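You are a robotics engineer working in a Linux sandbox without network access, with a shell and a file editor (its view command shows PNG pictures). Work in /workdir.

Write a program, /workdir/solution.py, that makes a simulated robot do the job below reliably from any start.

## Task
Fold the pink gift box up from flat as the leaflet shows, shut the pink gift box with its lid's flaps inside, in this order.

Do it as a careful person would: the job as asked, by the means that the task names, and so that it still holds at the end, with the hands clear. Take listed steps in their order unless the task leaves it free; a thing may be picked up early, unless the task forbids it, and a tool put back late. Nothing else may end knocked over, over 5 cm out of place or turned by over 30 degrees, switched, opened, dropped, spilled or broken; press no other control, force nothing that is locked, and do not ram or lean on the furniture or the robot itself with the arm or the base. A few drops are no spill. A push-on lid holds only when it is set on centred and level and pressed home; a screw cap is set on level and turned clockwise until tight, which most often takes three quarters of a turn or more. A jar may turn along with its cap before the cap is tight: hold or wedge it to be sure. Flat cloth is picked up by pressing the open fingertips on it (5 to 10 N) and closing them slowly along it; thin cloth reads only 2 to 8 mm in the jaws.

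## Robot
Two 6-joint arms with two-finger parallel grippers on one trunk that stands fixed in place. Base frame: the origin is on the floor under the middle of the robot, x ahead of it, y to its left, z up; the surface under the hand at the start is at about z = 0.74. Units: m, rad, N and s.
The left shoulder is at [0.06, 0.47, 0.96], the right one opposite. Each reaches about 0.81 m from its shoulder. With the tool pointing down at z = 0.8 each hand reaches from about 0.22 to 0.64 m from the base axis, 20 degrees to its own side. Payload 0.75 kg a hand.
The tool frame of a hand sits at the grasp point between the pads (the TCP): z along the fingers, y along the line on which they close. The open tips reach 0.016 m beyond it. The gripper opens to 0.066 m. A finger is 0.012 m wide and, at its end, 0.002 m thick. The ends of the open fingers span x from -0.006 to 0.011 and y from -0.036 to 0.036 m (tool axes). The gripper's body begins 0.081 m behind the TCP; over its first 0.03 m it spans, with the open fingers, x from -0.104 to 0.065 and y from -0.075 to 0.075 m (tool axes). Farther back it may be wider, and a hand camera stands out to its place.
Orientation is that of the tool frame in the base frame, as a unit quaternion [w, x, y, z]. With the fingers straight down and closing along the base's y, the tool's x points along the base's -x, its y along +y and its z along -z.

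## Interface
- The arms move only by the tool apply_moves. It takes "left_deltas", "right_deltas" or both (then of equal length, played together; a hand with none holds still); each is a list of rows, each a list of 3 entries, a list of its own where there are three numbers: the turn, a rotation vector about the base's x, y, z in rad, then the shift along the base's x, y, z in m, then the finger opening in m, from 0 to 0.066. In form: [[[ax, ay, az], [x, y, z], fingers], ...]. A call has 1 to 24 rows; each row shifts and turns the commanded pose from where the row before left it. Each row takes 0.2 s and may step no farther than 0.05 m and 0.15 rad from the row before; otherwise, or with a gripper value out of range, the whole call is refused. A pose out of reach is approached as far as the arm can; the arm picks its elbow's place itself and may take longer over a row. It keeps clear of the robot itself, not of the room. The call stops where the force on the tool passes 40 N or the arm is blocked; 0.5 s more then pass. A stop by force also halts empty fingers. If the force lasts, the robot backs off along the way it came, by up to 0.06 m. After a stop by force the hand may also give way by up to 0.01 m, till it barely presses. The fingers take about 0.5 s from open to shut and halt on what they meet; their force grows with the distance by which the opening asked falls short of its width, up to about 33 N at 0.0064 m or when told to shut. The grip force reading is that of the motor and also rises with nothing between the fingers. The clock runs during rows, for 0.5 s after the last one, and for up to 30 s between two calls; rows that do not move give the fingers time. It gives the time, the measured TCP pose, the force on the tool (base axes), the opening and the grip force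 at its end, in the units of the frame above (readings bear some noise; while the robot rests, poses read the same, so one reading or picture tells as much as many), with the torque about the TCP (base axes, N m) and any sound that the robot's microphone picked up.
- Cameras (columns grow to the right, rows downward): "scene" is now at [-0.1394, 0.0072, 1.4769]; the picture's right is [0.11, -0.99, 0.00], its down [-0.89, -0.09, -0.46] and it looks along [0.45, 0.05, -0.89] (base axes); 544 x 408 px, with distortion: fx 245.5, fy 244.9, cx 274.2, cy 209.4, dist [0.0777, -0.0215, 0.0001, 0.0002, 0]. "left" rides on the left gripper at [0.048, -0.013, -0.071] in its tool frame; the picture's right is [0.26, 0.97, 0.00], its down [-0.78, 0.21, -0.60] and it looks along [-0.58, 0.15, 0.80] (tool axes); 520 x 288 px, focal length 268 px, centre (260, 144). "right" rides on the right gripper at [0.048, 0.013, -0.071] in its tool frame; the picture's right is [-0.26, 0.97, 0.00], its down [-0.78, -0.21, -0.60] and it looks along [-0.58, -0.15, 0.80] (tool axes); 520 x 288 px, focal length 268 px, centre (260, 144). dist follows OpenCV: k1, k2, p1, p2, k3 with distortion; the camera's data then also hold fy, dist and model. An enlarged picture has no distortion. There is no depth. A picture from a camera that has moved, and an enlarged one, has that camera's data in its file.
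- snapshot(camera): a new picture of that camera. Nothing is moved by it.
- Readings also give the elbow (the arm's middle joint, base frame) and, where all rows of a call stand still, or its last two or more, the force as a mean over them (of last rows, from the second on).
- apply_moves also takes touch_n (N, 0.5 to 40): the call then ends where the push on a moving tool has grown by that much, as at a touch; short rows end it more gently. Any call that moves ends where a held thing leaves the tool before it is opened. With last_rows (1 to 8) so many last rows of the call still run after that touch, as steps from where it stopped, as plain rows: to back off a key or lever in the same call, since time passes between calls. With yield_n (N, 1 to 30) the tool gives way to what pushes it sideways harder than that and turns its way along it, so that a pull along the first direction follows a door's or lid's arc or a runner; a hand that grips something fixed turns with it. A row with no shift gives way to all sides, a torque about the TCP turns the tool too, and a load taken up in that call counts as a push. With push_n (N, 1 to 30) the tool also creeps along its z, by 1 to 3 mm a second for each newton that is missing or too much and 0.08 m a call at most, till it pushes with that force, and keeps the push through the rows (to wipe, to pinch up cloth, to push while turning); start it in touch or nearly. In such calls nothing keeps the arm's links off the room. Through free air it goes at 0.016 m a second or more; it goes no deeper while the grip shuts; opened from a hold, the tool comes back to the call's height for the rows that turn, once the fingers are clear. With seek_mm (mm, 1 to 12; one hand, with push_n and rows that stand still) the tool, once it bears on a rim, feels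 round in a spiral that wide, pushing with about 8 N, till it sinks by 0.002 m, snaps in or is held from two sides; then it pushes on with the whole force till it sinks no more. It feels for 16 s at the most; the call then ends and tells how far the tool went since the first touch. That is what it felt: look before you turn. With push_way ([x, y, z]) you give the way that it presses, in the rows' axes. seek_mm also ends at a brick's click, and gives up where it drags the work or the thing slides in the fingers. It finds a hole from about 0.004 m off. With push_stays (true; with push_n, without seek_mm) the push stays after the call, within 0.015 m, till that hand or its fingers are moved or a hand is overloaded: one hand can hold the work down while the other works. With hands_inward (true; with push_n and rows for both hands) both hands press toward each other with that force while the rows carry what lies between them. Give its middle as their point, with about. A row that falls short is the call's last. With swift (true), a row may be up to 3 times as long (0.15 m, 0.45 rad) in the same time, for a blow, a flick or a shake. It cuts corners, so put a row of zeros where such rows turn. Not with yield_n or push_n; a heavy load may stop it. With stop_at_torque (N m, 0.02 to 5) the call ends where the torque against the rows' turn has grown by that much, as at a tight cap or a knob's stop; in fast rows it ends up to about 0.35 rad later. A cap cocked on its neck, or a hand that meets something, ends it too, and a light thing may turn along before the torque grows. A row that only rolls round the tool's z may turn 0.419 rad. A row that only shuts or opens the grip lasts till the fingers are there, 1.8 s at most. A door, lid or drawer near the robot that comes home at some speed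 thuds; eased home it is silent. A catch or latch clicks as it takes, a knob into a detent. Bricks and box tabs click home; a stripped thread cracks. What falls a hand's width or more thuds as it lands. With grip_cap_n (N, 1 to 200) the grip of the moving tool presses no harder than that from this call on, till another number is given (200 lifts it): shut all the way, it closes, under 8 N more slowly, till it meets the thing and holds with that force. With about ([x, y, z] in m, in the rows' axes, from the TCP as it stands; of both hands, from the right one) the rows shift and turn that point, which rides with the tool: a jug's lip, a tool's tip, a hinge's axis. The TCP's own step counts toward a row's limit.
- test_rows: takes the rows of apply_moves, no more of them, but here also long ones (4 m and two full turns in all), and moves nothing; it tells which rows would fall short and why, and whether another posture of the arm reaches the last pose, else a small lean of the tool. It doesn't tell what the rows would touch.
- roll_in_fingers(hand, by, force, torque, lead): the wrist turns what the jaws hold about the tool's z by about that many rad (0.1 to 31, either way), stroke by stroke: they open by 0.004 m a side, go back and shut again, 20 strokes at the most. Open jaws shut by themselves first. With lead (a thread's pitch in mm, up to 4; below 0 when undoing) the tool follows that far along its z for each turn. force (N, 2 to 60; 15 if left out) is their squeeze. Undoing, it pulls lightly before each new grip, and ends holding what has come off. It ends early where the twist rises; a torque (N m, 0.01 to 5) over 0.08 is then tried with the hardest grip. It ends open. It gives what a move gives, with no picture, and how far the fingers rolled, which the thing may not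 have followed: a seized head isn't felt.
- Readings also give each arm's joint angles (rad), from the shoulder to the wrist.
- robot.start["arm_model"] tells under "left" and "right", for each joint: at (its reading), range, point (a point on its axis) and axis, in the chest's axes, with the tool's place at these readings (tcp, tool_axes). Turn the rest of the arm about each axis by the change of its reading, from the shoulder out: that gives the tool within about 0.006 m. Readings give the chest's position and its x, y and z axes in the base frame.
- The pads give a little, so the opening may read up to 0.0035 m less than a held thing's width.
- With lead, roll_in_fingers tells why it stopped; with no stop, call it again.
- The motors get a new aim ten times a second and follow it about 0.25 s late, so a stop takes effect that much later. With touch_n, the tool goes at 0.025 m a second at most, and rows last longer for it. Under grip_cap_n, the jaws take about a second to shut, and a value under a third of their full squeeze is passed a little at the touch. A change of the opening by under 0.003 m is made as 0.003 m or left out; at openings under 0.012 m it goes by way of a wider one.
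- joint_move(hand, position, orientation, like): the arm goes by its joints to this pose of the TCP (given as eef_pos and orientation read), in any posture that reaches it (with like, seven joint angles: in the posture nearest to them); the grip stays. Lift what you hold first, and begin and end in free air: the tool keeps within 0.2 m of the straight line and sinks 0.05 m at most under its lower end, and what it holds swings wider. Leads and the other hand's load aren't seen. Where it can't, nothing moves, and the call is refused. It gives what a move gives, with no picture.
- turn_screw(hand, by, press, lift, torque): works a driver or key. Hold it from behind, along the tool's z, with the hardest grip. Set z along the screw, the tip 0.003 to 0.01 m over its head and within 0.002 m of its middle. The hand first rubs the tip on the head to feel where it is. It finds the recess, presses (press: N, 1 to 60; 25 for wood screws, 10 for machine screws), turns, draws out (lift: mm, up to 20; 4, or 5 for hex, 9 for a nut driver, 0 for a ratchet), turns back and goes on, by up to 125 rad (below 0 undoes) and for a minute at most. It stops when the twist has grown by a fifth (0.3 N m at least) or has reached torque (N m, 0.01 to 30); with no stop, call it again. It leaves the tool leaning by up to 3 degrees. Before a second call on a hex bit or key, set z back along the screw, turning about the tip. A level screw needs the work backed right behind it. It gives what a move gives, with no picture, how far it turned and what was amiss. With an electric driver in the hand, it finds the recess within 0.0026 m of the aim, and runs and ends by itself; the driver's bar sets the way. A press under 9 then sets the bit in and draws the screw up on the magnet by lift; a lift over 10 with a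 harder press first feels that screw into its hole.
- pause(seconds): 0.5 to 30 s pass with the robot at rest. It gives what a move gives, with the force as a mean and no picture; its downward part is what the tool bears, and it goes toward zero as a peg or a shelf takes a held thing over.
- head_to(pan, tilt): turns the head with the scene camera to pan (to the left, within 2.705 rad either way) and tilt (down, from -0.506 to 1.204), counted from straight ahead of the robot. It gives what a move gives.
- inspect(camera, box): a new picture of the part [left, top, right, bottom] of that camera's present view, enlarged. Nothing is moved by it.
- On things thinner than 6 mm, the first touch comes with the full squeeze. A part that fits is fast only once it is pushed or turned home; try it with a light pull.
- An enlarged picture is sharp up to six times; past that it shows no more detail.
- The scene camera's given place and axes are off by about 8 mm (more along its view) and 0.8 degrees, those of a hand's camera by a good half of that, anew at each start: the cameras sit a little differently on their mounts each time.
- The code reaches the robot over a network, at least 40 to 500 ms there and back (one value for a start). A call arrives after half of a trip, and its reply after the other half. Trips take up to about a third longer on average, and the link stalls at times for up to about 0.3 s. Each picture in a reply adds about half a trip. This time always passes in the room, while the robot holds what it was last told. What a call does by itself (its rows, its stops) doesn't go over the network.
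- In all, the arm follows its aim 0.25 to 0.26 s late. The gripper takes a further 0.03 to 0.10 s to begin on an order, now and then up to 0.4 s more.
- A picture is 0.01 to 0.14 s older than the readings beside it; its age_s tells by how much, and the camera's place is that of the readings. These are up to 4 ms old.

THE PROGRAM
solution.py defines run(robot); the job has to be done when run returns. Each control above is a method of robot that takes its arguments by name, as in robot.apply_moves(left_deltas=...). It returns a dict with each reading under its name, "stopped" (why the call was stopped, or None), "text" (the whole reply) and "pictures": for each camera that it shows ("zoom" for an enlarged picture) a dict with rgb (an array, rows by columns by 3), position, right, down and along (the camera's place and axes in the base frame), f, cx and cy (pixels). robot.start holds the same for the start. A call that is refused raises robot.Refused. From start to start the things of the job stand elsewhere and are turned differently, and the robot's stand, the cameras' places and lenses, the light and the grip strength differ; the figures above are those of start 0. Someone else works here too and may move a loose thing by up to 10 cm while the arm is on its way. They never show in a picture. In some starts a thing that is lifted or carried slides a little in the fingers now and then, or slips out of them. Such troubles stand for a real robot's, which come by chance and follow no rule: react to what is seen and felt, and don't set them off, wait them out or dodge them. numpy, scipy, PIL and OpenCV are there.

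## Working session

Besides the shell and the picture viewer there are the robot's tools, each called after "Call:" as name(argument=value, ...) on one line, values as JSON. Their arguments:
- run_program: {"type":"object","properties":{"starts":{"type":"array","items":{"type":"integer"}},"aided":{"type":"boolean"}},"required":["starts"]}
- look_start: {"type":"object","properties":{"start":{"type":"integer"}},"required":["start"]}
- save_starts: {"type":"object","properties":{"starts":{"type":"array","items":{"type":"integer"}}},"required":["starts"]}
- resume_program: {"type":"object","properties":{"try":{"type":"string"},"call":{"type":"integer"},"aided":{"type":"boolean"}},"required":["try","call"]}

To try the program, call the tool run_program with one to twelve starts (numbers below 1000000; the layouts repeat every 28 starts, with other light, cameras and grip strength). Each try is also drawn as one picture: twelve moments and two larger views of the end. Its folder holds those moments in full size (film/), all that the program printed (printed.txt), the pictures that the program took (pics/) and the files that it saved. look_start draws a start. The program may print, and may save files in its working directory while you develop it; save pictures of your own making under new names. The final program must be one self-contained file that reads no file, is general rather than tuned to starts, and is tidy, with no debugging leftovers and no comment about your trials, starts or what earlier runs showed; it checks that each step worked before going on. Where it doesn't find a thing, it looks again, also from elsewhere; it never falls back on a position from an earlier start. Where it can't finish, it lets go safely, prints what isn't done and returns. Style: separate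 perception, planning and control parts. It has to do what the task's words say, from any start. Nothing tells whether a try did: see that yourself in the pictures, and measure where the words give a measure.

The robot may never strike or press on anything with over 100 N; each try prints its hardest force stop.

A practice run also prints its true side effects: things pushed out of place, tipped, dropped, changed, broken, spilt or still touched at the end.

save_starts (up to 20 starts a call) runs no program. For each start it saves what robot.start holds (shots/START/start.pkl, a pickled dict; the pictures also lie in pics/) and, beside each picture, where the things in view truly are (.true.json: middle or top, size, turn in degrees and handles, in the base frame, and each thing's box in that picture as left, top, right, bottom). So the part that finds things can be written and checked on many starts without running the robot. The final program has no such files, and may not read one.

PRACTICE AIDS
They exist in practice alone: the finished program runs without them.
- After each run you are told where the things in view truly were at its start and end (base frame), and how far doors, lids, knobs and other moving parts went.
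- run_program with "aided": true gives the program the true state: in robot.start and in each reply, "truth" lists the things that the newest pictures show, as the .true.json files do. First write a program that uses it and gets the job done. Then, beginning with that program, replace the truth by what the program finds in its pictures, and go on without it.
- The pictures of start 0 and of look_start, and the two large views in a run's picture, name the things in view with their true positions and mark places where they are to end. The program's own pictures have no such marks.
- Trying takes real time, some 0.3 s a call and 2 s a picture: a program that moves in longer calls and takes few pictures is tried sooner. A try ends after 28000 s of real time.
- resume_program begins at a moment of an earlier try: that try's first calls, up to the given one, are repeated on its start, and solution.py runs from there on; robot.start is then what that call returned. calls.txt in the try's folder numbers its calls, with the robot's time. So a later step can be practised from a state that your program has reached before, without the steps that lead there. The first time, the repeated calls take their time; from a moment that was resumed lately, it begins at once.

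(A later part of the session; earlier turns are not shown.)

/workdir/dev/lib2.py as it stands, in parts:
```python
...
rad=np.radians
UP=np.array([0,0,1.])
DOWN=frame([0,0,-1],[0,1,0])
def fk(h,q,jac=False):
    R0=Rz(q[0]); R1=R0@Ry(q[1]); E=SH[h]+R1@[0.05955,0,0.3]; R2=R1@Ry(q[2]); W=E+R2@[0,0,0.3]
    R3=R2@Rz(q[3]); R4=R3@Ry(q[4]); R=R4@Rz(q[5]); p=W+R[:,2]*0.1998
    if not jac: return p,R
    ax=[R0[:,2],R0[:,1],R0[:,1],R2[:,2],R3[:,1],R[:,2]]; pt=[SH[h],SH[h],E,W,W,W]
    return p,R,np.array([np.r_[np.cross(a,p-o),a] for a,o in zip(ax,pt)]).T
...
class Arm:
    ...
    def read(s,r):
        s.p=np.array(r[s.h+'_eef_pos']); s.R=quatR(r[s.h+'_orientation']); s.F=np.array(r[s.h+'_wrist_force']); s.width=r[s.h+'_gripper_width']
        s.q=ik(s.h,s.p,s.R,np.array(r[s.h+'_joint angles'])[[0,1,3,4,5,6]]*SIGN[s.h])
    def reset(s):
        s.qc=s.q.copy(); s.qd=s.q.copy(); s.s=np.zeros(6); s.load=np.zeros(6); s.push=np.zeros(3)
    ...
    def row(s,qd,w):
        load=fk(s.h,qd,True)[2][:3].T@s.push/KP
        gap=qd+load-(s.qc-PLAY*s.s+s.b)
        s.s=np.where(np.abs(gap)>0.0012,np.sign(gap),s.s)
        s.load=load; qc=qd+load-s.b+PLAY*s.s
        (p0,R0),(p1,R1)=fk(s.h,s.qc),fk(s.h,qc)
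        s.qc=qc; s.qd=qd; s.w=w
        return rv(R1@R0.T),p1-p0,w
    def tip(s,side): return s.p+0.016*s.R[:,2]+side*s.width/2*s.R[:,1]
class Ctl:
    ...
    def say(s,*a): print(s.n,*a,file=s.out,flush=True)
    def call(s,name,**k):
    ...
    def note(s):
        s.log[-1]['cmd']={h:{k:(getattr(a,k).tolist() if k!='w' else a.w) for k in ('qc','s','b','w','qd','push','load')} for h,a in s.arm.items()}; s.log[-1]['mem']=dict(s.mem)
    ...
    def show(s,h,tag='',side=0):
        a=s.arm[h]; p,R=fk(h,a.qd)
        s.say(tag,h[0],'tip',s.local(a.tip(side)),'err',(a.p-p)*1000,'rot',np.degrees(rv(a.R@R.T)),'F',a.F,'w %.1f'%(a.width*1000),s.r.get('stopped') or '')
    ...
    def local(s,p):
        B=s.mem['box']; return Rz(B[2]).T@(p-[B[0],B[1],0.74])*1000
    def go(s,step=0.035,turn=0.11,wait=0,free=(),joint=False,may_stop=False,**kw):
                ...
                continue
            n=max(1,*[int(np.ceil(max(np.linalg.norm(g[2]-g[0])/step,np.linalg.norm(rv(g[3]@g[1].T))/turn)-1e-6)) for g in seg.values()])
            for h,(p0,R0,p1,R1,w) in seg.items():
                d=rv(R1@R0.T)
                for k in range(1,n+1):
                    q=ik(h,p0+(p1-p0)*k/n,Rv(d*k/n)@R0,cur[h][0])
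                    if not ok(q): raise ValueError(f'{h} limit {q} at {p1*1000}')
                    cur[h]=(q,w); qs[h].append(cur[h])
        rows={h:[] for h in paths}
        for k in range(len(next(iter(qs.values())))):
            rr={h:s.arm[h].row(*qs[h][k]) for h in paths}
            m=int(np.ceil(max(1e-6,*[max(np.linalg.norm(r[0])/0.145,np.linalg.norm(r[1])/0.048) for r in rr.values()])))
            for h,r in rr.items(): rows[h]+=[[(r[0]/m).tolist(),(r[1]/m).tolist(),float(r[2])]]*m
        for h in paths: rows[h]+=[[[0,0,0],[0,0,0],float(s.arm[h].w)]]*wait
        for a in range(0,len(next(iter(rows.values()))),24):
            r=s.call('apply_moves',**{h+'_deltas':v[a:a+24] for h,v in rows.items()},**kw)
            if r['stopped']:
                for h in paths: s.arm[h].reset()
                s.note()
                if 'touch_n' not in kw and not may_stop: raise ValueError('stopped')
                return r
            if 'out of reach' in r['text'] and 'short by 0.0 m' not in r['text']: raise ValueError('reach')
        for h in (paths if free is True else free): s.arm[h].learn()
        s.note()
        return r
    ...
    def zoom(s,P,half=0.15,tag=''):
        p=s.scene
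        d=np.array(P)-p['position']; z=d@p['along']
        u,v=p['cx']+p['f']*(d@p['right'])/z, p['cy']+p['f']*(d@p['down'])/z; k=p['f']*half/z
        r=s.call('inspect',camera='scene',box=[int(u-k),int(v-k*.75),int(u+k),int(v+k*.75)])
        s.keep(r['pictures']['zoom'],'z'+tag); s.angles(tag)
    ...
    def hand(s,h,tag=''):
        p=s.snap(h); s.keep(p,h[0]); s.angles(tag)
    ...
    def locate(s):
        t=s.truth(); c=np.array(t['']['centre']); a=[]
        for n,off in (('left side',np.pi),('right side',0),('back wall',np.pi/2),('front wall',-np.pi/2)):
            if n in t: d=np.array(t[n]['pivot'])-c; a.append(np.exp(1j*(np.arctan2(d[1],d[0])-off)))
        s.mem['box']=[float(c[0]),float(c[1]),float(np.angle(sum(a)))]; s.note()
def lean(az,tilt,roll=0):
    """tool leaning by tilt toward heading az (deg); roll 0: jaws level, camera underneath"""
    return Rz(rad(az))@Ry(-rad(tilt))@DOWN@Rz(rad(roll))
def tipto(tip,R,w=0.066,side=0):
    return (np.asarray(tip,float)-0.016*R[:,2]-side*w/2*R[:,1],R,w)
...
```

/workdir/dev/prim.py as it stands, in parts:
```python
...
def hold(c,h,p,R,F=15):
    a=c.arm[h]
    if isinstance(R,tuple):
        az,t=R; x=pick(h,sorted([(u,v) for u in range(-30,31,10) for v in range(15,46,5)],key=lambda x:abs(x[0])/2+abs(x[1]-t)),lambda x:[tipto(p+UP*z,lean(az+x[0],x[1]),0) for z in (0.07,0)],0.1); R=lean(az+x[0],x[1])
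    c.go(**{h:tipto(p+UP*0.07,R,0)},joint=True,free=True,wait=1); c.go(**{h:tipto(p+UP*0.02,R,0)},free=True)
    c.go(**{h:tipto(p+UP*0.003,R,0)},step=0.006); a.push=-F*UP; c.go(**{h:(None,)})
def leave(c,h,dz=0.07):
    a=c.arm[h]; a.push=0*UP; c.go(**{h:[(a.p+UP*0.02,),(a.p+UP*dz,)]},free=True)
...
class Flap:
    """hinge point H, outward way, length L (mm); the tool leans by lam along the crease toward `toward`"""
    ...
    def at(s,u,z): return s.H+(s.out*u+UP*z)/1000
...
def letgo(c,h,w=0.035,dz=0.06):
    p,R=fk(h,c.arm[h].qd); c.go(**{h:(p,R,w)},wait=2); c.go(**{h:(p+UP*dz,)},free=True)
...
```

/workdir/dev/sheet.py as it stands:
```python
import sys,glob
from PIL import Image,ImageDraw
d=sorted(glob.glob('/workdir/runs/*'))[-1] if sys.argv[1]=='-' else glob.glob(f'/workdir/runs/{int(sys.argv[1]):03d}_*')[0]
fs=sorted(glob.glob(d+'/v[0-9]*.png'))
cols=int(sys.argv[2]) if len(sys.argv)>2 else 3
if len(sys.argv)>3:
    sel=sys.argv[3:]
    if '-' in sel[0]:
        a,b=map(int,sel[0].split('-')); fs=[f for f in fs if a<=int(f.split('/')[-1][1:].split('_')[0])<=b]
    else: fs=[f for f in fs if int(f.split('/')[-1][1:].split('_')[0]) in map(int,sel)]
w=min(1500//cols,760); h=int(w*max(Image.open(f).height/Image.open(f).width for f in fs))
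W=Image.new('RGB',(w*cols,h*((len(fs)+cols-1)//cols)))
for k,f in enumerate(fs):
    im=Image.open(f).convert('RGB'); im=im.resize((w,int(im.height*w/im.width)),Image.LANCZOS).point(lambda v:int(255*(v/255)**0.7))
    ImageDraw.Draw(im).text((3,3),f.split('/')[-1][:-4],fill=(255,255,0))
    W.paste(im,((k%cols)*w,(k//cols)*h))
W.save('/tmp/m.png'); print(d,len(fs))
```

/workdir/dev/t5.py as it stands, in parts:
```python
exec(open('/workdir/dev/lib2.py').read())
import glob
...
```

View /tmp/m.png

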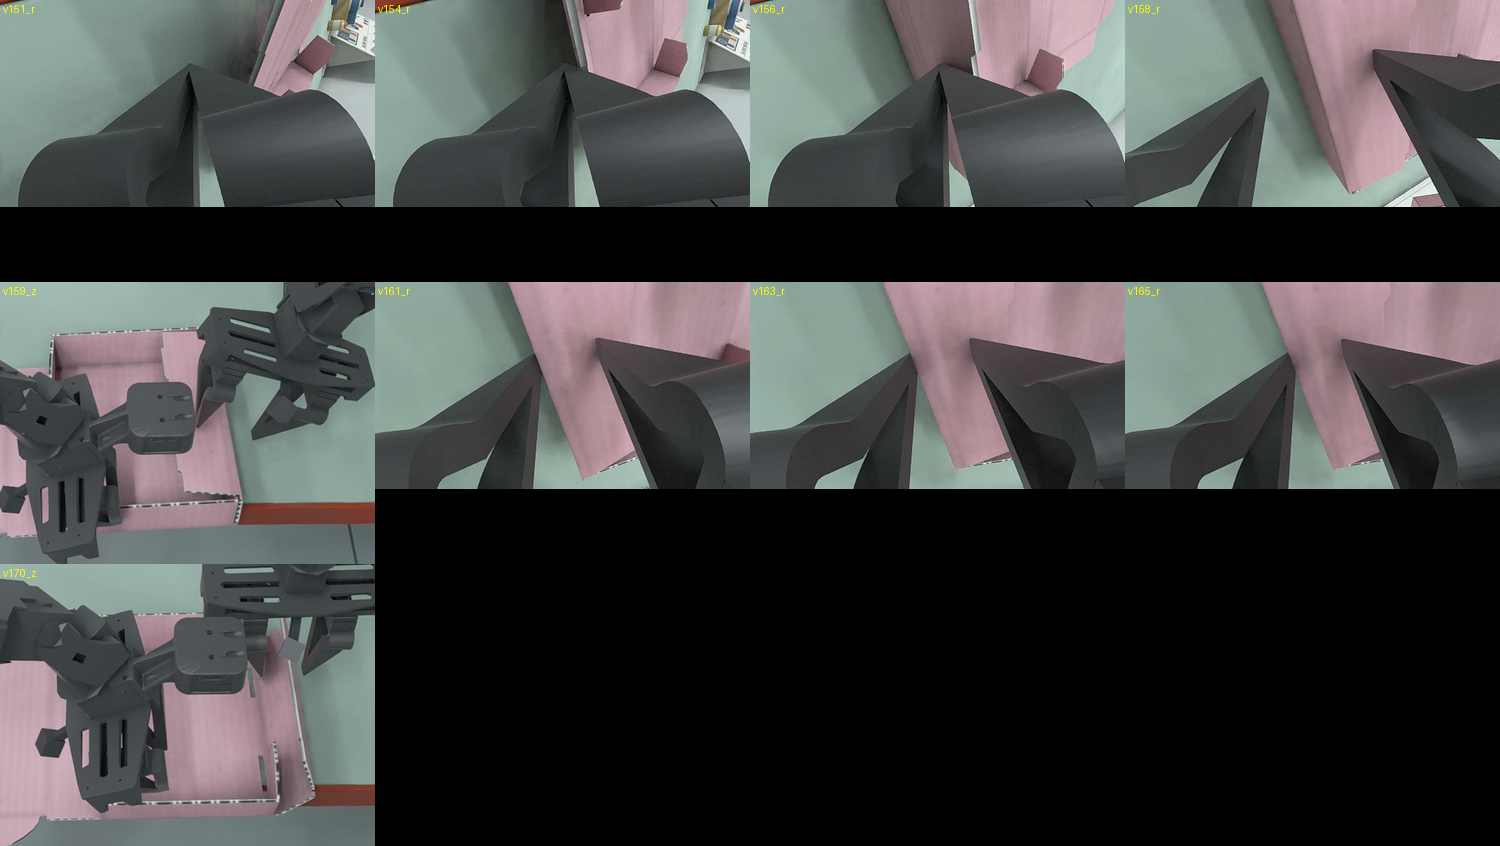

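```bash
cd /workdir; cat > dev/e17.py <<'E'
def main(c):
    P,V=c.P,c.V; h='right'; a=c.arm[h]
    f=Flap(P(-10,-76.6,1.5),V(0,-1,0),91,V(1,0,0),(0,0))
    inner=lambda y,z,b,w=0.0:tipto(f.at(-y,z-1.5),f.R(b),w,-f.sd)
    c.hand('left','pressed')
    for z in (47,55,47,38):
        c.go(right=inner(45,z,-25,0.055),step=0.007,wait=3); c.hand('left',str(z)); c.show(h)
    p,R=fk('left',c.arm['left'].qd); c.go(left=(p,R,0.03),wait=2); c.hand('left','open'); c.go(left=(p+UP*0.05,),free=True); c.hand('left','up')
    c.go(left=tipto(P(-20,20,50),lean(-90,40),0.066),joint=True); c.hand('left','view')
    c.go(right=inner(42,25,-20,0.05),step=0.007,wait=3); c.hand('left','25'); c.show(h)
E
dev/b e17 28 160
```

```text
ok 14 lines t=11 {'left': [0.473, 0.505], 'right': [0.427, 0.549]} near singular: []
```

Call:
resume_program(try="runs/028_start0", call=160, aided=true)

```text
start 0: the program ran to its end; ended at 268 s after 18 calls; force stops 0; side effects: gift box inner is still touched; gift box left side is still touched; picture: runs/029_start0/film.png
truly, at the start (base frame, m): pink gift box middle [0.471, 0.002, 0.741], turned -1.0 degrees; pink gift box left front ear middle [0.356, -0.096, 0.741], turned to -0.0 degrees (shut 90.0, open 0.0); pink gift box inner wall middle [0.468, -0.146, 0.741], turned to 0.0 degrees (shut 90.0, open 0.0); pink gift box wall top middle [0.468, -0.122, 0.741], turned to -0.0 degrees (shut 90.0, open 0.0); pink gift box left back ear middle [0.36, 0.102, 0.741], turned to 0.0 degrees (shut 90.0, open 0.0); pink gift box front wall middle [0.469, -0.097, 0.741], turned to -0.0 degrees (shut 90.0, open 0.0); pink gift box left lid wing middle [0.372, 0.198, 0.741], turned to 0.0 degrees (shut 90.0, open 0.0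); pink gift box left side middle [0.358, 0.004, 0.741], turned to 0.0 degrees (shut 90.0, open 0.0); pink gift box back wall middle [0.473, 0.1, 0.741], turned to -0.0 degrees (shut 90.0, open 0.0); pink gift box lid middle [0.475, 0.193, 0.741], turned to 0.0 degrees (shut 90.0, open 0.0); pink gift box right front ear middle [0.582, -0.101, 0.741], turned to -0.0 degrees (shut 90.0, open 0.0); pink gift box lid flap middle [0.477, 0.281, 0.741], turned to 0.0 degrees (shut 90.0, open 0.0); pink gift box right side middle [0.584, -0.001, 0.741], turned to 0.0 degrees (shut 90.0, open 0.0); pink gift box right back ear middle [0.586, 0.097, 0.741], turned to 0.0 degrees (shut 90.0, open 0.0); pink gift box right lid wing middle [0.579, 0.193, 0.741], turned to 0.0 degrees (shut 90.0, open 0.0); leaflet middle [0.743, -0.09, 0.873], turned -89.0 degrees
truly, at the end (base frame, m): pink gift box middle [0.399, -0.054, 0.741], turned -5.0 degrees; pink gift box inner wall middle [0.394, -0.105, 0.773], turned to 21.8 degrees (shut 90.0, open 0.0); pink gift box wall top middle [0.392, -0.126, 0.784], turned to 97.1 degrees (shut 90.0, open 0.0); pink gift box front wall middle [0.392, -0.13, 0.763], turned to 90.6 degrees (shut 90.0, open 0.0); pink gift box left side middle [0.309, -0.045, 0.763], turned to 91.8 degrees (shut 90.0, open 0.0); pink gift box left front ear middle [0.329, -0.121, 0.762], turned to 90.0 degrees (shut 90.0, open 0.0); pink gift box back wall middle [0.408, 0.044, 0.742], turned to 0.0 degrees (shut 90.0, open 0.0); pink gift box right side middle [0.489, -0.063, 0.763], turned to 91.8 degrees (shut 90.0, open 0.0); pink gift box right back ear middle [0.472, 0.015, 0.762], turned to 85.0 degrees (shut 90.0, open 0.0); pink gift box left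 lid wing middle [0.315, 0.149, 0.742], turned to 0.2 degrees (shut 90.0, open 0.0); pink gift box lid middle [0.417, 0.136, 0.742], turned to -0.1 degrees (shut 90.0, open 0.0); pink gift box lid flap middle [0.426, 0.225, 0.742], turned to 0.4 degrees (shut 90.0, open 0.0); leaflet middle [0.743, -0.09, 0.873], turned -89.0 degrees
truly, parts that move: pink gift box left front ear turns from 90 (shut) to 0 (open) degrees: -0 at the start, -0.6 to 154.9 on the way, 90 at the end; pink gift box inner wall turns from 90 (shut) to 0 (open) degrees: 0 at the start, 0 to 21.8 on the way, 21.8 at the end; pink gift box wall top turns from 90 (shut) to 0 (open) degrees: -0 at the start, -0.2 to 97.1 on the way, 97.1 at the end; pink gift box left back ear turns from 90 (shut) to 0 (open) degrees: 0 at the start, 0 to 79.8 on the way, 79.6 at the end; pink gift box front wall turns from 90 (shut) to 0 (open) degrees: -0 at the start, -0 to 90.6 on the way, 90.6 at the end; pink gift box left lid wing turns from 90 (shut) to 0 (open) degrees: 0 at the start, 0 to 0.2 on the way, 0.2 at the end; pink gift box left side turns from 90 (shut) to 0 (open) degrees: 0 at the start, 0 to 91.8 on the way, 91.8 at the end; pink gift box back wall turns from 90 (shut) to 0 (open) degrees: -0 at the start, -2.6 to 3.7 on the way, 0 at the end
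```

```bash
cd /workdir; dev/o; python3 dev/sheet.py - 3
```

```text
162 pressed box [0.386, -0.041, 0.741] 3.0 0 IW=14 LBE=80 LS=89 RS=92 WT=87
164 47 box [0.386, -0.041, 0.741] 3.0 0 IW=7 LBE=80 LS=88 RS=87 WT=80
164 r tip [-1.7 -55.7 39.9] err [7.9 0.8 4.5] rot [0.2 -1.3 -0.6] F [5.7 3.6 -2.3] w 54.7 
166 55 box [0.386, -0.041, 0.742] 3.0 0 IW=6 LBE=80 LFE=90 LS=88 RS=84 WT=71
166 r tip [-2. -57. 46.] err [7.6 -0.5 2.6] rot [0.2 -1.4 -0.4] F [6.7 5.2 -4.7] w 54.7 
168 47 box [0.385, -0.042, 0.741] 2.0 0 IW=9 LBE=80 LS=89 RS=89 WT=85
168 r tip [-3.6 -57.3 36.7] err [6.1 -0.8 1.3] rot [0.2 -0.9 -0.7] F [-1.9 -1.4 5.6] w 55.2 
170 38 box [0.385, -0.042, 0.741] 2.0 0 IW=15 LBE=80 LS=89 RS=92 WT=92
170 r tip [-3.5 -57.9 29.5] err [6.2 -1.4 3.1] rot [0.2 -0.8 -0.3] F [-1.3 -3. 9.9] w 55.0 
172 open box [0.385, -0.042, 0.741] 2.0 0 FW=91 IW=15 LBE=80 LFE=90 LS=89 RS=92 WT=92
174 up box [0.385, -0.042, 0.741] 2.0 0 FW=91 IW=15 LBE=80 LFE=90 LS=90 RS=92 WT=93
176 view box [0.398, -0.052, 0.741] -5.0 0 FW=91 IW=11 LBE=80 LFE=90 LS=92 RS=92 WT=96
178 25 box [0.399, -0.054, 0.741] -5.0 0 FW=91 IW=22 LBE=80 LFE=90 LS=92 RS=92 WT=97
178 r tip [-1.2 -54.6 21.] err [8.3 3.3 4.5] rot [0.7 -1.6 -0.3] F [-3.7 -4.6 6.5] w 50.3 
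/workdir/runs/029_start0 9
```

View /tmp/m.png

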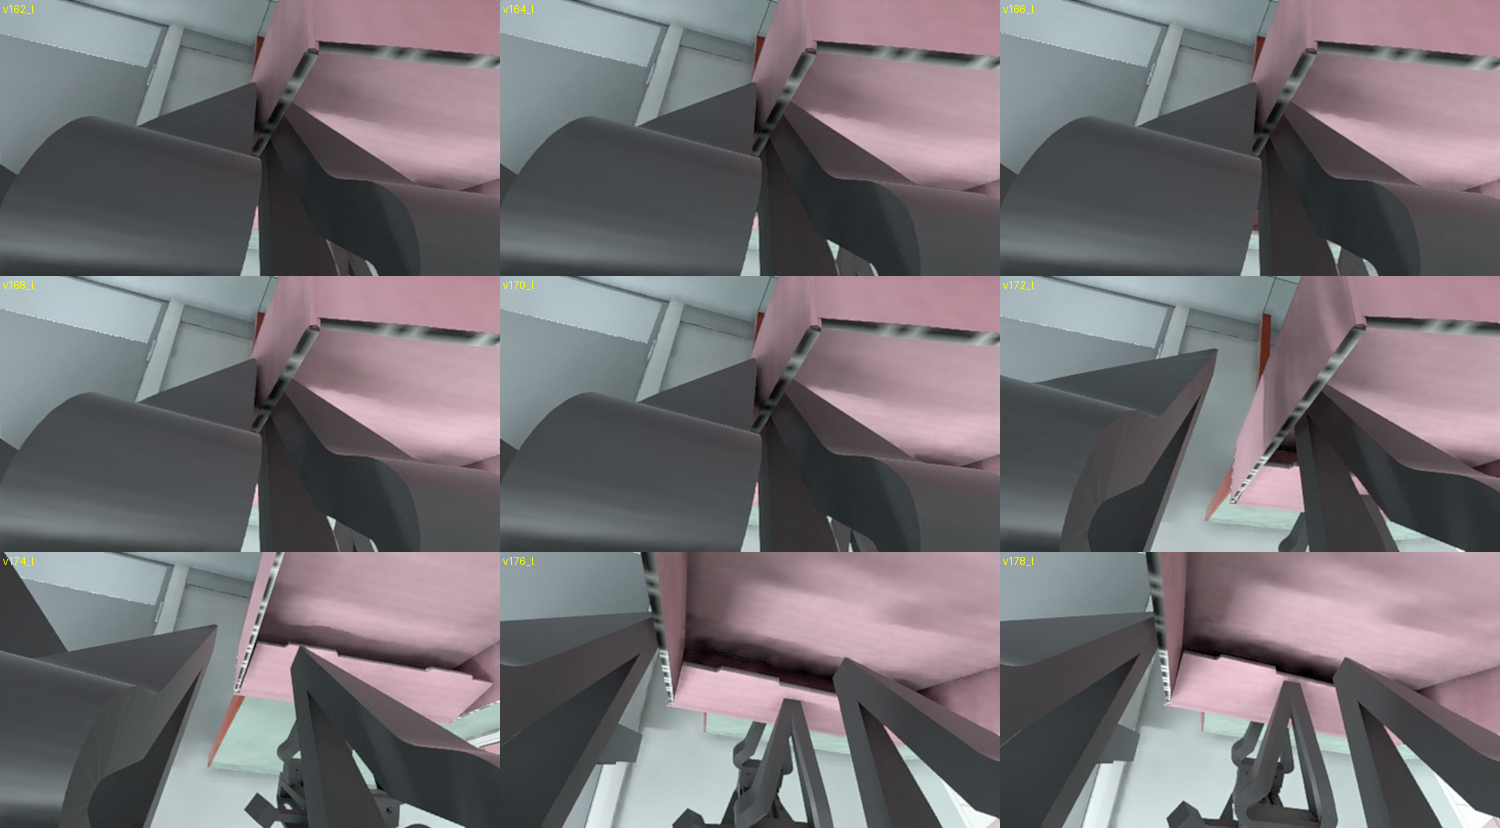

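```bash
cd /workdir; cat > dev/e17.py <<'E'
def main(c):
    P,V=c.P,c.V; h='right'; a=c.arm[h]; c.mem['box']=[0.385,-0.042,rad(2.3)]
    f=Flap(P(-10,-76.6,1.5),V(0,-1,0),91,V(1,0,0),(0,0))
    inner=lambda y,z,b,w=0.0:tipto(f.at(-y,z-1.5),f.R(b),w,-f.sd)
    def down(t,b,d=31,gap=0):
        y,z=6.8+d*np.cos(rad(t))+1.5*np.sin(rad(t)),44.5-d*np.sin(rad(t))+1.5*np.cos(rad(t))
        return inner(y,z,b,(y+1.5+gap)/np.cos(rad(b))/1000)
    for t,b,gap in ((25,-22,8),(40,-18,4),(55,-12,2),(70,-5,0),(85,0,0)):
        c.go(right=down(t,b,gap=gap),step=0.005,turn=0.05,wait=3); c.hand('left',str(t)); c.show(h)
    c.go(right=(None,None,0),wait=4); c.hand('left','shut'); c.show(h)
    letgo(c,'left'); c.hand('left'); letgo(c,'right'); c.go(left=tipto(P(-50,200,150),DOWN),right=tipto(P(-50,-200,150),DOWN),joint=True); c.zoom(P(0,-20,20),0.17)
E
dev/b e17 29 170
```

```text
ok 14 lines t=17 {'left': [0.468, 0.504], 'right': [0.486, 0.57]} near singular: []
```

Call:
resume_program(try="runs/029_start0", call=170, aided=true)

```text
start 0: the program ran to its end; ended at 268 s after 8 calls; force stops 0; side effects: gift box front is still touched; gift box inner is still touched; gift box left side is still touched; picture: runs/030_start0/film.png
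truly, at the start (base frame, m): pink gift box middle [0.471, 0.002, 0.741], turned -1.0 degrees; pink gift box left front ear middle [0.356, -0.096, 0.741], turned to -0.0 degrees (shut 90.0, open 0.0); pink gift box inner wall middle [0.468, -0.146, 0.741], turned to 0.0 degrees (shut 90.0, open 0.0); pink gift box wall top middle [0.468, -0.122, 0.741], turned to -0.0 degrees (shut 90.0, open 0.0); pink gift box left back ear middle [0.36, 0.102, 0.741], turned to 0.0 degrees (shut 90.0, open 0.0); pink gift box front wall middle [0.469, -0.097, 0.741], turned to -0.0 degrees (shut 90.0, open 0.0); pink gift box left lid wing middle [0.372, 0.198, 0.741], turned to 0.0 degrees (shut 90.0, open 0.0); pink gift box left side middle [0.358, 0.004, 0.741], turned to 0.0 degrees (shut 90.0, open 0.0); pink gift box back wall middle [0.473, 0.1, 0.741], turned to -0.0 degrees (shut 90.0, open 0.0); pink gift box lid middle [0.475, 0.193, 0.741], turned to 0.0 degrees (shut 90.0, open 0.0); pink gift box right front ear middle [0.582, -0.101, 0.741], turned to -0.0 degrees (shut 90.0, open 0.0); pink gift box lid flap middle [0.477, 0.281, 0.741], turned to 0.0 degrees (shut 90.0, open 0.0); pink gift box right side middle [0.584, -0.001, 0.741], turned to 0.0 degrees (shut 90.0, open 0.0); pink gift box right back ear middle [0.586, 0.097, 0.741], turned to 0.0 degrees (shut 90.0, open 0.0); pink gift box right lid wing middle [0.579, 0.193, 0.741], turned to 0.0 degrees (shut 90.0, open 0.0); leaflet middle [0.743, -0.09, 0.873], turned -89.0 degrees
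truly, at the end (base frame, m): pink gift box middle [0.383, -0.044, 0.742], turned 2.0 degrees; pink gift box wall top middle [0.386, -0.117, 0.784], turned to 97.2 degrees (shut 90.0, open 0.0); pink gift box inner wall middle [0.385, -0.1, 0.767], turned to 42.5 degrees (shut 90.0, open 0.0); pink gift box front wall middle [0.386, -0.12, 0.763], turned to 90.2 degrees (shut 90.0, open 0.0); pink gift box left side middle [0.292, -0.046, 0.763], turned to 89.9 degrees (shut 90.0, open 0.0); pink gift box left back ear middle [0.314, 0.032, 0.763], turned to 79.7 degrees (shut 90.0, open 0.0); pink gift box back wall middle [0.381, 0.054, 0.742], turned to -0.0 degrees (shut 90.0, open 0.0); pink gift box right side middle [0.475, -0.041, 0.763], turned to 90.2 degrees (shut 90.0, open 0.0); pink gift box right back ear middle [0.448, 0.033, 0.763], turned to 85.0 degrees (shut 90.0, open 0.0); pink gift box left lid wing middle [0.275, 0.147, 0.742], turned to 0.2 degrees (shut 90.0, open 0.0); pink gift box lid middle [0.378, 0.147, 0.742], turned to 0.0 degrees (shut 90.0, open 0.0); pink gift box right lid wing middle [0.481, 0.153, 0.744], turned to 10.3 degrees (shut 90.0, open 0.0); pink gift box lid flap middle [0.376, 0.236, 0.742], turned to 0.4 degrees (shut 90.0, open 0.0); leaflet middle [0.743, -0.09, 0.873], turned -89.0 degrees
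truly, parts that move: pink gift box left front ear turns from 90 (shut) to 0 (open) degrees: -0 at the start, -0 to 94.3 on the way, 90.1 at the end; pink gift box inner wall turns from 90 (shut) to 0 (open) degrees: 0 at the start, 0 to 42.6 on the way, 42.5 at the end; pink gift box wall top turns from 90 (shut) to 0 (open) degrees: -0 at the start, -0 to 97.3 on the way, 97.2 at the end; pink gift box left back ear turns from 90 (shut) to 0 (open) degrees: 0 at the start, 0 to 79.7 on the way, 79.7 at the end; pink gift box front wall turns from 90 (shut) to 0 (open) degrees: -0 at the start, -0 to 90.7 on the way, 90.2 at the end; pink gift box left lid wing turns from 90 (shut) to 0 (open) degrees: 0 at the start, 0 to 0.2 on the way, 0.2 at the end; pink gift box left side turns from 90 (shut) to 0 (open) degrees: 0 at the start, 0 to 89.9 on the way, 89.9 at the end; pink gift box back wall turns from 90 (shut) to 0 (open) degrees: -0 at the start, -0 to -0 on the way, -0 at the end
```

```bash
cd /workdir; dev/o
```

```text
173 25 box [0.385, -0.043, 0.741] 2.0 0 FW=91 IW=20 LBE=80 LS=89 RBE=85 RLW=10 RS=92 WT=92
173 r tip [-7.6 -59.6 28.1] err [1.9 3.9 4.4] rot [0.6 -1.5 0.5] F [-7.7 -7.6 10.2] w 49.1 
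175 40 box [0.384, -0.044, 0.742] 1.0 0 FW=90 IW=29 LBE=80 LS=90 RBE=85 RLW=10 RS=90 WT=95
175 r tip [-9.5 -57.7 23.7] err [0. 5.8 4.] rot [0.4 -1.3 0.9] F [-7.9 -5.3 6.5] w 40.5 
176 !! stopped in row 4 (right hand): the held thing left the tool; the commanded pose is now the measured one
176 ValueError: stopped
178 box [0.383, -0.044, 0.742] 2.0 0 FW=90 IW=42 LBE=80 LS=90 RBE=85 RLW=10 RS=90 WT=97
```

```bash
cd /workdir; python3 - <<'E'
s=open('dev/lib2.py').read()
a=s.index("        rows={h:[] for h in paths}\n"); b=s.index("        for h in (paths if free is True else free)")
s=s[:a]+'''        k0=0; N=len(next(iter(qs.values()))); again=6
        while k0 is not None:
            rows={h:[] for h in paths}; idx=[]
            for k in range(k0,N):
                rr={h:s.arm[h].row(*qs[h][k]) for h in paths}
                m=int(np.ceil(max(1e-6,*[max(np.linalg.norm(r[0])/0.145,np.linalg.norm(r[1])/0.048) for r in rr.values()]))); idx+=[k]*m
                for h,r in rr.items(): rows[h]+=[[(r[0]/m).tolist(),(r[1]/m).tolist(),float(r[2])]]*m
            for h in paths: rows[h]+=[[[0,0,0],[0,0,0],float(s.arm[h].w)]]*wait
            idx+=[N-1]*wait; k0=None
            for a in range(0,len(idx),24):
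                r=s.call('apply_moves',**{h+'_deltas':v[a:a+24] for h,v in rows.items()},**kw)
                if r['stopped']:
                    for h in paths: s.arm[h].reset()
                    s.note()
                    if 'left the tool' in r['stopped'] and again:
                        import re; again-=1; k0=idx[min(len(idx)-1,a+int(re.search(r'stopped in row (\\d+)',r['text']).group(1))-1)]; break
                    if 'touch_n' not in kw and not may_stop: raise ValueError('stopped')
                    return r
                if 'out of reach' in r['text'] and 'short by 0.0 m' not in r['text']: raise ValueError('reach')
'''+s[b:]
open('dev/lib2.py','w').write(s)
E
sed -i 's/((25,-22,8),(40,-18,4),(55/((55/' dev/e17.py; dev/b e17 30 175
```

```text
ok 10 lines t=14 {'left': [0.468, 0.503], 'right': [0.483, 0.65]} near singular: []
```

Call:
resume_program(try="runs/030_start0", call=175, aided=true)

```text
start 0: the program ran to its end; ended at 288 s after 17 calls; force stops 0; side effects: none; picture: runs/031_start0/film.png
truly, at the start (base frame, m): pink gift box middle [0.471, 0.002, 0.741], turned -1.0 degrees; pink gift box left front ear middle [0.356, -0.096, 0.741], turned to -0.0 degrees (shut 90.0, open 0.0); pink gift box inner wall middle [0.468, -0.146, 0.741], turned to 0.0 degrees (shut 90.0, open 0.0); pink gift box wall top middle [0.468, -0.122, 0.741], turned to -0.0 degrees (shut 90.0, open 0.0); pink gift box left back ear middle [0.36, 0.102, 0.741], turned to 0.0 degrees (shut 90.0, open 0.0); pink gift box front wall middle [0.469, -0.097, 0.741], turned to -0.0 degrees (shut 90.0, open 0.0); pink gift box left lid wing middle [0.372, 0.198, 0.741], turned to 0.0 degrees (shut 90.0, open 0.0); pink gift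 box left side middle [0.358, 0.004, 0.741], turned to 0.0 degrees (shut 90.0, open 0.0); pink gift box back wall middle [0.473, 0.1, 0.741], turned to -0.0 degrees (shut 90.0, open 0.0); pink gift box lid middle [0.475, 0.193, 0.741], turned to 0.0 degrees (shut 90.0, open 0.0); pink gift box right front ear middle [0.582, -0.101, 0.741], turned to -0.0 degrees (shut 90.0, open 0.0); pink gift box lid flap middle [0.477, 0.281, 0.741], turned to 0.0 degrees (shut 90.0, open 0.0); pink gift box right side middle [0.584, -0.001, 0.741], turned to 0.0 degrees (shut 90.0, open 0.0); pink gift box right back ear middle [0.586, 0.097, 0.741], turned to 0.0 degrees (shut 90.0, open 0.0); pink gift box right lid wing middle [0.579, 0.193, 0.741], turned to 0.0 degrees (shut 90.0, open 0.0); leaflet middle [0.743, -0.09, 0.873], turned -89.0 degrees
truly, at the end (base frame, m): pink gift box middle [0.388, -0.053, 0.741], turned 4.0 degrees; pink gift box inner wall middle [0.394, -0.137, 0.795], turned to 34.5 degrees (shut 90.0, open 0.0); pink gift box wall top middle [0.396, -0.155, 0.779], turned to 56.9 degrees (shut 90.0, open 0.0); pink gift box lid middle [0.373, 0.137, 0.742], turned to -0.0 degrees (shut 90.0, open 0.0); pink gift box left lid wing middle [0.269, 0.132, 0.742], turned to 0.2 degrees (shut 90.0, open 0.0); pink gift box left front ear middle [0.324, -0.133, 0.768], turned to 87.3 degrees (shut 90.0, open 0.0); pink gift box lid flap middle [0.366, 0.226, 0.742], turned to 0.4 degrees (shut 90.0, open 0.0); pink gift box front wall middle [0.395, -0.143, 0.759], turned to 52.2 degrees (shut 90.0, open 0.0); pink gift box left back ear middle [0.309, 0.018, 0.768], turned to 79.6 degrees (shut 90.0, open 0.0); pink gift box back wall middle [0.38,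 0.045, 0.742], turned to 0.0 degrees (shut 90.0, open 0.0); pink gift box right lid wing middle [0.475, 0.148, 0.744], turned to 10.3 degrees (shut 90.0, open 0.0); pink gift box right back ear middle [0.455, 0.028, 0.769], turned to 84.9 degrees (shut 90.0, open 0.0); pink gift box right front ear middle [0.464, -0.123, 0.769], turned to 85.5 degrees (shut 90.0, open 0.0); pink gift box left side middle [0.292, -0.061, 0.763], turned to 77.1 degrees (shut 90.0, open 0.0); pink gift box right side middle [0.485, -0.046, 0.762], turned to 74.6 degrees (shut 90.0, open 0.0); leaflet middle [0.743, -0.09, 0.873], turned -89.0 degrees
truly, parts that move: pink gift box left front ear turns from 90 (shut) to 0 (open) degrees: -0 at the start, -0 to 89.5 on the way, 87.3 at the end; pink gift box inner wall turns from 90 (shut) to 0 (open) degrees: 0 at the start, 0 to 61.8 on the way, 34.5 at the end; pink gift box wall top turns from 90 (shut) to 0 (open) degrees: -0 at the start, -0 to 97.5 on the way, 56.9 at the end; pink gift box left back ear turns from 90 (shut) to 0 (open) degrees: 0 at the start, 0 to 79.7 on the way, 79.6 at the end; pink gift box front wall turns from 90 (shut) to 0 (open) degrees: -0 at the start, -0 to 90.6 on the way, 52.2 at the end; pink gift box left lid wing turns from 90 (shut) to 0 (open) degrees: 0 at the start, 0 to 0.2 on the way, 0.2 at the end; pink gift box left side turns from 90 (shut) to 0 (open) degrees: 0 at the start, 0 to 89.9 on the way, 77.1 at the end; pink gift box back wall turns from 90 (shut) to 0 (open) degrees: -0 at the start, -0 to 2.7 on the way, 0 at the end
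```

```bash
cd /workdir; dev/o; python3 dev/sheet.py - 4
```

```text
177 !! stopped in row 4 (right hand): the held thing left the tool; the commanded pose is now the measured one
179 55 box [0.385, -0.042, 0.742] 2.0 0 FW=90 IW=42 LBE=80 LS=90 RBE=85 RLW=10 RS=90 WT=98
179 r tip [-7.5 -56.7 20.8] err [1.9 8.6 3.9] rot [0.9 -1.1 0.7] F [-9. -7. 7.8] w 29.7 
181 70 box [0.386, -0.041, 0.742] 3.0 0 FW=90 IW=58 LBE=80 LS=90 RBE=85 RLW=10 RS=90 WT=97
181 r tip [-6.6 -58.4 19.4] err [2.6 9.3 4.4] rot [1.2 -1.5 0.7] F [-6.1 -4.1 5.3] w 21.0 
183 85 box [0.386, -0.041, 0.741] 3.0 0 FW=90 IW=60 LBE=80 LS=90 RBE=85 RLW=10 RS=90 WT=96
183 r tip [-7.5 -58.5 19.2] err [1.5 12.9 5.5] rot [1.9 -1.6 0.3] F [-5.4 -4. 5.8] w 19.9 
185 shut box [0.386, -0.041, 0.741] 3.0 0 FW=89 IW=61 LBE=80 LS=90 RBE=85 RLW=10 RS=90 WT=96
185 r tip [-7.4 -58.7 19.2] err [1.6 12.8 5.5] rot [1.8 -1.6 0.3] F [-5.5 -3.6 6.1] w 19.7 
188 box [0.386, -0.041, 0.741] 3.0 0 FW=89 IW=62 LFE=90 LS=90 RBE=85 RLW=10 RS=90 WT=96
192 box [0.388, -0.053, 0.741] 4.0 0 FW=52 IW=34 LBE=80 LFE=87 LS=77 RBE=85 RFE=86 RLW=10 RS=75 WT=57
/workdir/runs/031_start0 6
```

```bash
cd /workdir; cat > dev/e17.py <<'E'
def main(c):
    P,V=c.P,c.V; h='right'; a=c.arm[h]
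    f=Flap(P(-10,-76.6,1.5),V(0,-1,0),91,V(1,0,0),(0,0))
    O=a.tip(f.sd)+UP*0.000; c.say(c.local(O))
    def rock(b,w): p=tipto(O,f.R(b),w,f.sd); return p[0],p[1],0.0
    c.go(right=rock(-4,a.width),wait=3); c.hand('left','shut'); c.show(h)
    for b in (-10,-16,0,6,-10,0):
        c.go(right=rock(b,a.width),turn=0.04,wait=2); c.hand('left',str(b)); c.show(h)
    letgo(c,'left'); c.hand('left'); letgo(c,'right'); c.go(left=tipto(P(-50,200,150),DOWN),right=tipto(P(-50,-200,150),DOWN),joint=True); c.zoom(P(0,-20,20),0.17)
E
dev/b e17 31 180
```

```text
ok 17 lines t=20 {'left': [0.469, 0.511], 'right': [0.5, 0.647]} near singular: []
```

Call:
resume_program(try="runs/031_start0", call=180, aided=true)

```text
start 0: the program ran to its end; ended at 300 s after 22 calls; force stops 0; side effects: none; picture: runs/032_start0/film.png
truly, at the start (base frame, m): pink gift box middle [0.471, 0.002, 0.741], turned -1.0 degrees; pink gift box left front ear middle [0.356, -0.096, 0.741], turned to -0.0 degrees (shut 90.0, open 0.0); pink gift box inner wall middle [0.468, -0.146, 0.741], turned to 0.0 degrees (shut 90.0, open 0.0); pink gift box wall top middle [0.468, -0.122, 0.741], turned to -0.0 degrees (shut 90.0, open 0.0); pink gift box left back ear middle [0.36, 0.102, 0.741], turned to 0.0 degrees (shut 90.0, open 0.0); pink gift box front wall middle [0.469, -0.097, 0.741], turned to -0.0 degrees (shut 90.0, open 0.0); pink gift box left lid wing middle [0.372, 0.198, 0.741], turned to 0.0 degrees (shut 90.0, open 0.0); pink gift box left side middle [0.358, 0.004, 0.741], turned to 0.0 degrees (shut 90.0, open 0.0); pink gift box back wall middle [0.473, 0.1, 0.741], turned to -0.0 degrees (shut 90.0, open 0.0); pink gift box lid middle [0.475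, 0.193, 0.741], turned to 0.0 degrees (shut 90.0, open 0.0); pink gift box right front ear middle [0.582, -0.101, 0.741], turned to -0.0 degrees (shut 90.0, open 0.0); pink gift box lid flap middle [0.477, 0.281, 0.741], turned to 0.0 degrees (shut 90.0, open 0.0); pink gift box right side middle [0.584, -0.001, 0.741], turned to 0.0 degrees (shut 90.0, open 0.0); pink gift box right back ear middle [0.586, 0.097, 0.741], turned to 0.0 degrees (shut 90.0, open 0.0); pink gift box right lid wing middle [0.579, 0.193, 0.741], turned to 0.0 degrees (shut 90.0, open 0.0); leaflet middle [0.743, -0.09, 0.873], turned -89.0 degrees
truly, at the end (base frame, m): pink gift box middle [0.391, -0.037, 0.742], turned 4.0 degrees; pink gift box lid middle [0.377, 0.154, 0.742], turned to -0.0 degrees (shut 90.0, open 0.0); pink gift box left lid wing middle [0.274, 0.149, 0.742], turned to 0.2 degrees (shut 90.0, open 0.0); pink gift box left back ear middle [0.317, 0.036, 0.764], turned to 79.7 degrees (shut 90.0, open 0.0); pink gift box lid flap middle [0.371, 0.242, 0.742], turned to 0.4 degrees (shut 90.0, open 0.0); pink gift box back wall middle [0.384, 0.061, 0.742], turned to 0.0 degrees (shut 90.0, open 0.0); pink gift box wall top middle [0.396, -0.11, 0.785], turned to 74.6 degrees (shut 90.0, open 0.0); pink gift box left front ear middle [0.331, -0.115, 0.764], turned to 89.5 degrees (shut 90.0, open 0.0); pink gift box front wall middle [0.396, -0.114, 0.763], turned to 89.6 degrees (shut 90.0, open 0.0); pink gift box inner wall middle [0.396, -0.107, 0.765], turned to 104.1 degrees (shut 90.0, open 0.0); pink gift box right back ear middle [0.453, 0.043, 0.764], turned to 85.0 degrees (shut 90.0, open 0.0); pink gift box right lid wing middle [0.48, 0.164, 0.744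], turned to 10.2 degrees (shut 90.0, open 0.0); pink gift box left side middle [0.299, -0.044, 0.763], turned to 88.4 degrees (shut 90.0, open 0.0); pink gift box right side middle [0.483, -0.03, 0.763], turned to 88.3 degrees (shut 90.0, open 0.0); leaflet middle [0.743, -0.09, 0.873], turned -89.0 degrees
truly, parts that move: pink gift box left front ear turns from 90 (shut) to 0 (open) degrees: -0 at the start, -0 to 89.9 on the way, 89.5 at the end; pink gift box inner wall turns from 90 (shut) to 0 (open) degrees: 0 at the start, 0 to 117.6 on the way, 104.1 at the end; pink gift box wall top turns from 90 (shut) to 0 (open) degrees: -0 at the start, -0 to 97.5 on the way, 74.6 at the end; pink gift box left back ear turns from 90 (shut) to 0 (open) degrees: 0 at the start, 0 to 79.7 on the way, 79.7 at the end; pink gift box front wall turns from 90 (shut) to 0 (open) degrees: -0 at the start, -0 to 90.6 on the way, 89.6 at the end; pink gift box left lid wing turns from 90 (shut) to 0 (open) degrees: 0 at the start, 0 to 0.2 on the way, 0.2 at the end; pink gift box left side turns from 90 (shut) to 0 (open) degrees: 0 at the start, 0 to 89.9 on the way, 88.4 at the end; pink gift box back wall turns from 90 (shut) to 0 (open) degrees: -0 at the start, -0.3 to -0 on the way, 0 at the end
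```

```bash
cd /workdir; dev/o; python3 dev/sheet.py - 4
```

```text
181 [-6.5 -69. 18.2]
183 shut box [0.389, -0.037, 0.742] 4.0 0 FW=90 IW=60 LBE=80 LS=90 RS=90 WT=97
183 r tip [-2.2 -55.6 19.4] err [3.9 2.8 0.4] rot [0.7 -1.1 1.] F [-8.4 -9.8 4.5] w 19.7 
185 -10 box [0.39, -0.037, 0.742] 4.0 0 FW=88 IW=71 LBE=80 LS=89 RS=89 WT=90
185 r tip [0.7 -57.1 21.1] err [6.7 2.5 1.3] rot [0. -1.4 0.5] F [6.2 5.7 -1.6] w 17.4 
187 -16 box [0.39, -0.037, 0.742] 4.0 0 FW=89 IW=96 LBE=80 LS=89 RS=88 WT=74
187 r tip [2.2 -60.5 22.5] err [8.3 0.5 1.9] rot [-0.1 -1.3 0.3] F [7.7 6.6 -2.3] w 13.2 
189 0 box [0.391, -0.036, 0.741] 4.0 0 FW=91 IW=100 LBE=80 LS=89 RS=88 WT=71
189 r tip [-0.2 -57.7 20.4] err [5.6 4.7 2.2] rot [0.8 -1.4 0.6] F [-8.1 -9.7 6.2] w 12.7 
191 6 box [0.392, -0.035, 0.741] 5.0 0 FW=91 IW=110 LBE=80 LS=88 RS=88 WT=70
191 r tip [0.4 -59. 18.8] err [6.4 3.8 1.3] rot [0.5 -1.1 0.9] F [-1.4 -2.3 8.2] w 9.4 
193 -10 box [0.39, -0.038, 0.742] 4.0 0 FW=90 IW=118 LBE=80 LS=88 RS=88 WT=62
193 r tip [0.6 -61.6 21.3] err [6.6 3. 2.4] rot [0. -1.5 -0.] F [7.5 8.7 -2.] w 9.2 
195 0 box [0.391, -0.037, 0.742] 4.0 0 FW=91 IW=105 LBE=80 LS=88 RS=88 WT=75
195 r tip [-0.9 -61.1 18.8] err [5.2 3.3 0.6] rot [0.7 -1. 0.6] F [-8.5 -10.2 7.] w 8.4 
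198 box [0.391, -0.037, 0.741] 4.0 0 FW=90 IW=106 LFE=90 LS=88 RS=88 WT=75
202 box [0.391, -0.037, 0.742] 4.0 0 FW=90 IW=104 LBE=80 LFE=90 LS=88 RBE=85 RLW=10 RS=88 WT=75
/workdir/runs/032_start0 9
```

```bash
cd /workdir; python3 - <<'E'
import pickle
L=pickle.load(open('runs/032_start0/log.pkl','rb'))
for e in L:
    if e['name']=='apply_moves': print(e['n'],[k for k in e['r'] if not k.startswith(('left','right','chest','head'))],[l for l in e['r']['text'].split('\n') if not l.startswith(('left','right','chest','head','t:'))][:3]) if e['n'] in (186,190,194) else 0
E
cat > dev/e17.py <<'E'
def main(c):
    P,V=c.P,c.V; h='right'; a=c.arm[h]; c.locate()
    R=lean(90+np.degrees(c.mem['box'][2]),5)
    for X,F in ((0,10),(0,22),(50,22)):
        hold(c,h,P(X,-73,46),R,F); c.go(right=(None,),wait=3); c.hand(h,str(F)); c.show(h); leave(c,h,0.04); c.hand(h,'off')
    c.go(right=tipto(P(-50,-200,150),DOWN),joint=True); c.zoom(P(0,-50,20),0.1)
E
dev/b e17 32 202
```

```text
186 ['stopped', 'text', 't', 'truth'] []
190 ['stopped', 'text', 't', 'truth'] []
194 ['stopped', 'text', 't', 'truth'] []
ok 10 lines t=24 {'left': [0, 9], 'right': [0.531, 0.899]} near singular: []
```

Call:
resume_program(try="runs/032_start0", call=202, aided=true)

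```text
start 0: the program ran to its end; ended at 332 s after 27 calls; force stops 0; side effects: none; picture: runs/033_start0/film.png
truly, at the start (base frame, m): pink gift box middle [0.471, 0.002, 0.741], turned -1.0 degrees; pink gift box left front ear middle [0.356, -0.096, 0.741], turned to -0.0 degrees (shut 90.0, open 0.0); pink gift box inner wall middle [0.468, -0.146, 0.741], turned to 0.0 degrees (shut 90.0, open 0.0); pink gift box wall top middle [0.468, -0.122, 0.741], turned to -0.0 degrees (shut 90.0, open 0.0); pink gift box left back ear middle [0.36, 0.102, 0.741], turned to 0.0 degrees (shut 90.0, open 0.0); pink gift box front wall middle [0.469, -0.097, 0.741], turned to -0.0 degrees (shut 90.0, open 0.0); pink gift box left lid wing middle [0.372, 0.198, 0.741], turned to 0.0 degrees (shut 90.0, open 0.0); pink gift box left side middle [0.358, 0.004, 0.741], turned to 0.0 degrees (shut 90.0, open 0.0); pink gift box back wall middle [0.473, 0.1, 0.741], turned to -0.0 degrees (shut 90.0, open 0.0); pink gift box lid middle [0.475, 0.193, 0.741], turned to 0.0 degrees (shut 90.0, open 0.0); pink gift box right front ear middle [0.582, -0.101, 0.741], turned to -0.0 degrees (shut 90.0, open 0.0); pink gift box lid flap middle [0.477, 0.281, 0.741], turned to 0.0 degrees (shut 90.0, open 0.0); pink gift box right side middle [0.584, -0.001, 0.741], turned to 0.0 degrees (shut 90.0, open 0.0); pink gift box right back ear middle [0.586, 0.097, 0.741], turned to 0.0 degrees (shut 90.0, open 0.0); pink gift box right lid wing middle [0.579, 0.193, 0.741], turned to 0.0 degrees (shut 90.0, open 0.0); leaflet middle [0.743, -0.09, 0.873], turned -89.0 degrees
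truly, at the end (base frame, m): pink gift box middle [0.387, -0.044, 0.742], turned 3.0 degrees; pink gift box lid middle [0.377, 0.147, 0.741], turned to 0.4 degrees (shut 90.0, open 0.0); pink gift box left lid wing middle [0.274, 0.144, 0.742], turned to 0.2 degrees (shut 90.0, open 0.0); pink gift box wall top middle [0.391, -0.118, 0.785], turned to 75.5 degrees (shut 90.0, open 0.0); pink gift box left back ear middle [0.315, 0.03, 0.764], turned to 79.6 degrees (shut 90.0, open 0.0); pink gift box left front ear middle [0.327, -0.121, 0.764], turned to 89.6 degrees (shut 90.0, open 0.0); pink gift box lid flap middle [0.372, 0.235, 0.742], turned to 0.4 degrees (shut 90.0, open 0.0); pink gift box front wall middle [0.392, -0.121, 0.763], turned to 89.5 degrees (shut 90.0, open 0.0); pink gift box inner wall middle [0.391, -0.114, 0.765], turned to 103.3 degrees (shut 90.0, open 0.0); pink gift box back wall middle [0.382, 0.054, 0.742], turned to -0.5 degrees (shut 90.0, open 0.0); pink gift box right back ear middle [0.451, 0.035, 0.764], turned to 84.9 degrees (shut 90.0, open 0.0); pink gift box right lid wing middle [0.48, 0.155, 0.744], turned to 10.2 degrees (shut 90.0, open 0.0); pink gift box left side middle [0.295, -0.049, 0.763], turned to 88.3 degrees (shut 90.0, open 0.0); pink gift box right side middle [0.479, -0.039, 0.763], turned to 88.3 degrees (shut 90.0, open 0.0); leaflet middle [0.743, -0.09, 0.873], turned -89.0 degrees
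truly, parts that move: pink gift box left front ear turns from 90 (shut) to 0 (open) degrees: -0 at the start, -0 to 89.6 on the way, 89.6 at the end; pink gift box inner wall turns from 90 (shut) to 0 (open) degrees: 0 at the start, 0 to 117.6 on the way, 103.3 at the end; pink gift box wall top turns from 90 (shut) to 0 (open) degrees: -0 at the start, -0 to 97.4 on the way, 75.5 at the end; pink gift box left back ear turns from 90 (shut) to 0 (open) degrees: 0 at the start, 0 to 79.7 on the way, 79.6 at the end; pink gift box front wall turns from 90 (shut) to 0 (open) degrees: -0 at the start, -0 to 90.6 on the way, 89.5 at the end; pink gift box left lid wing turns from 90 (shut) to 0 (open) degrees: 0 at the start, 0 to 0.2 on the way, 0.2 at the end; pink gift box left side turns from 90 (shut) to 0 (open) degrees: 0 at the start, 0 to 89.9 on the way, 88.3 at the end; pink gift box back wall turns from 90 (shut) to 0 (open) degrees: -0 at the start, -1.3 to -0 on the way, -0.5 at the end
```

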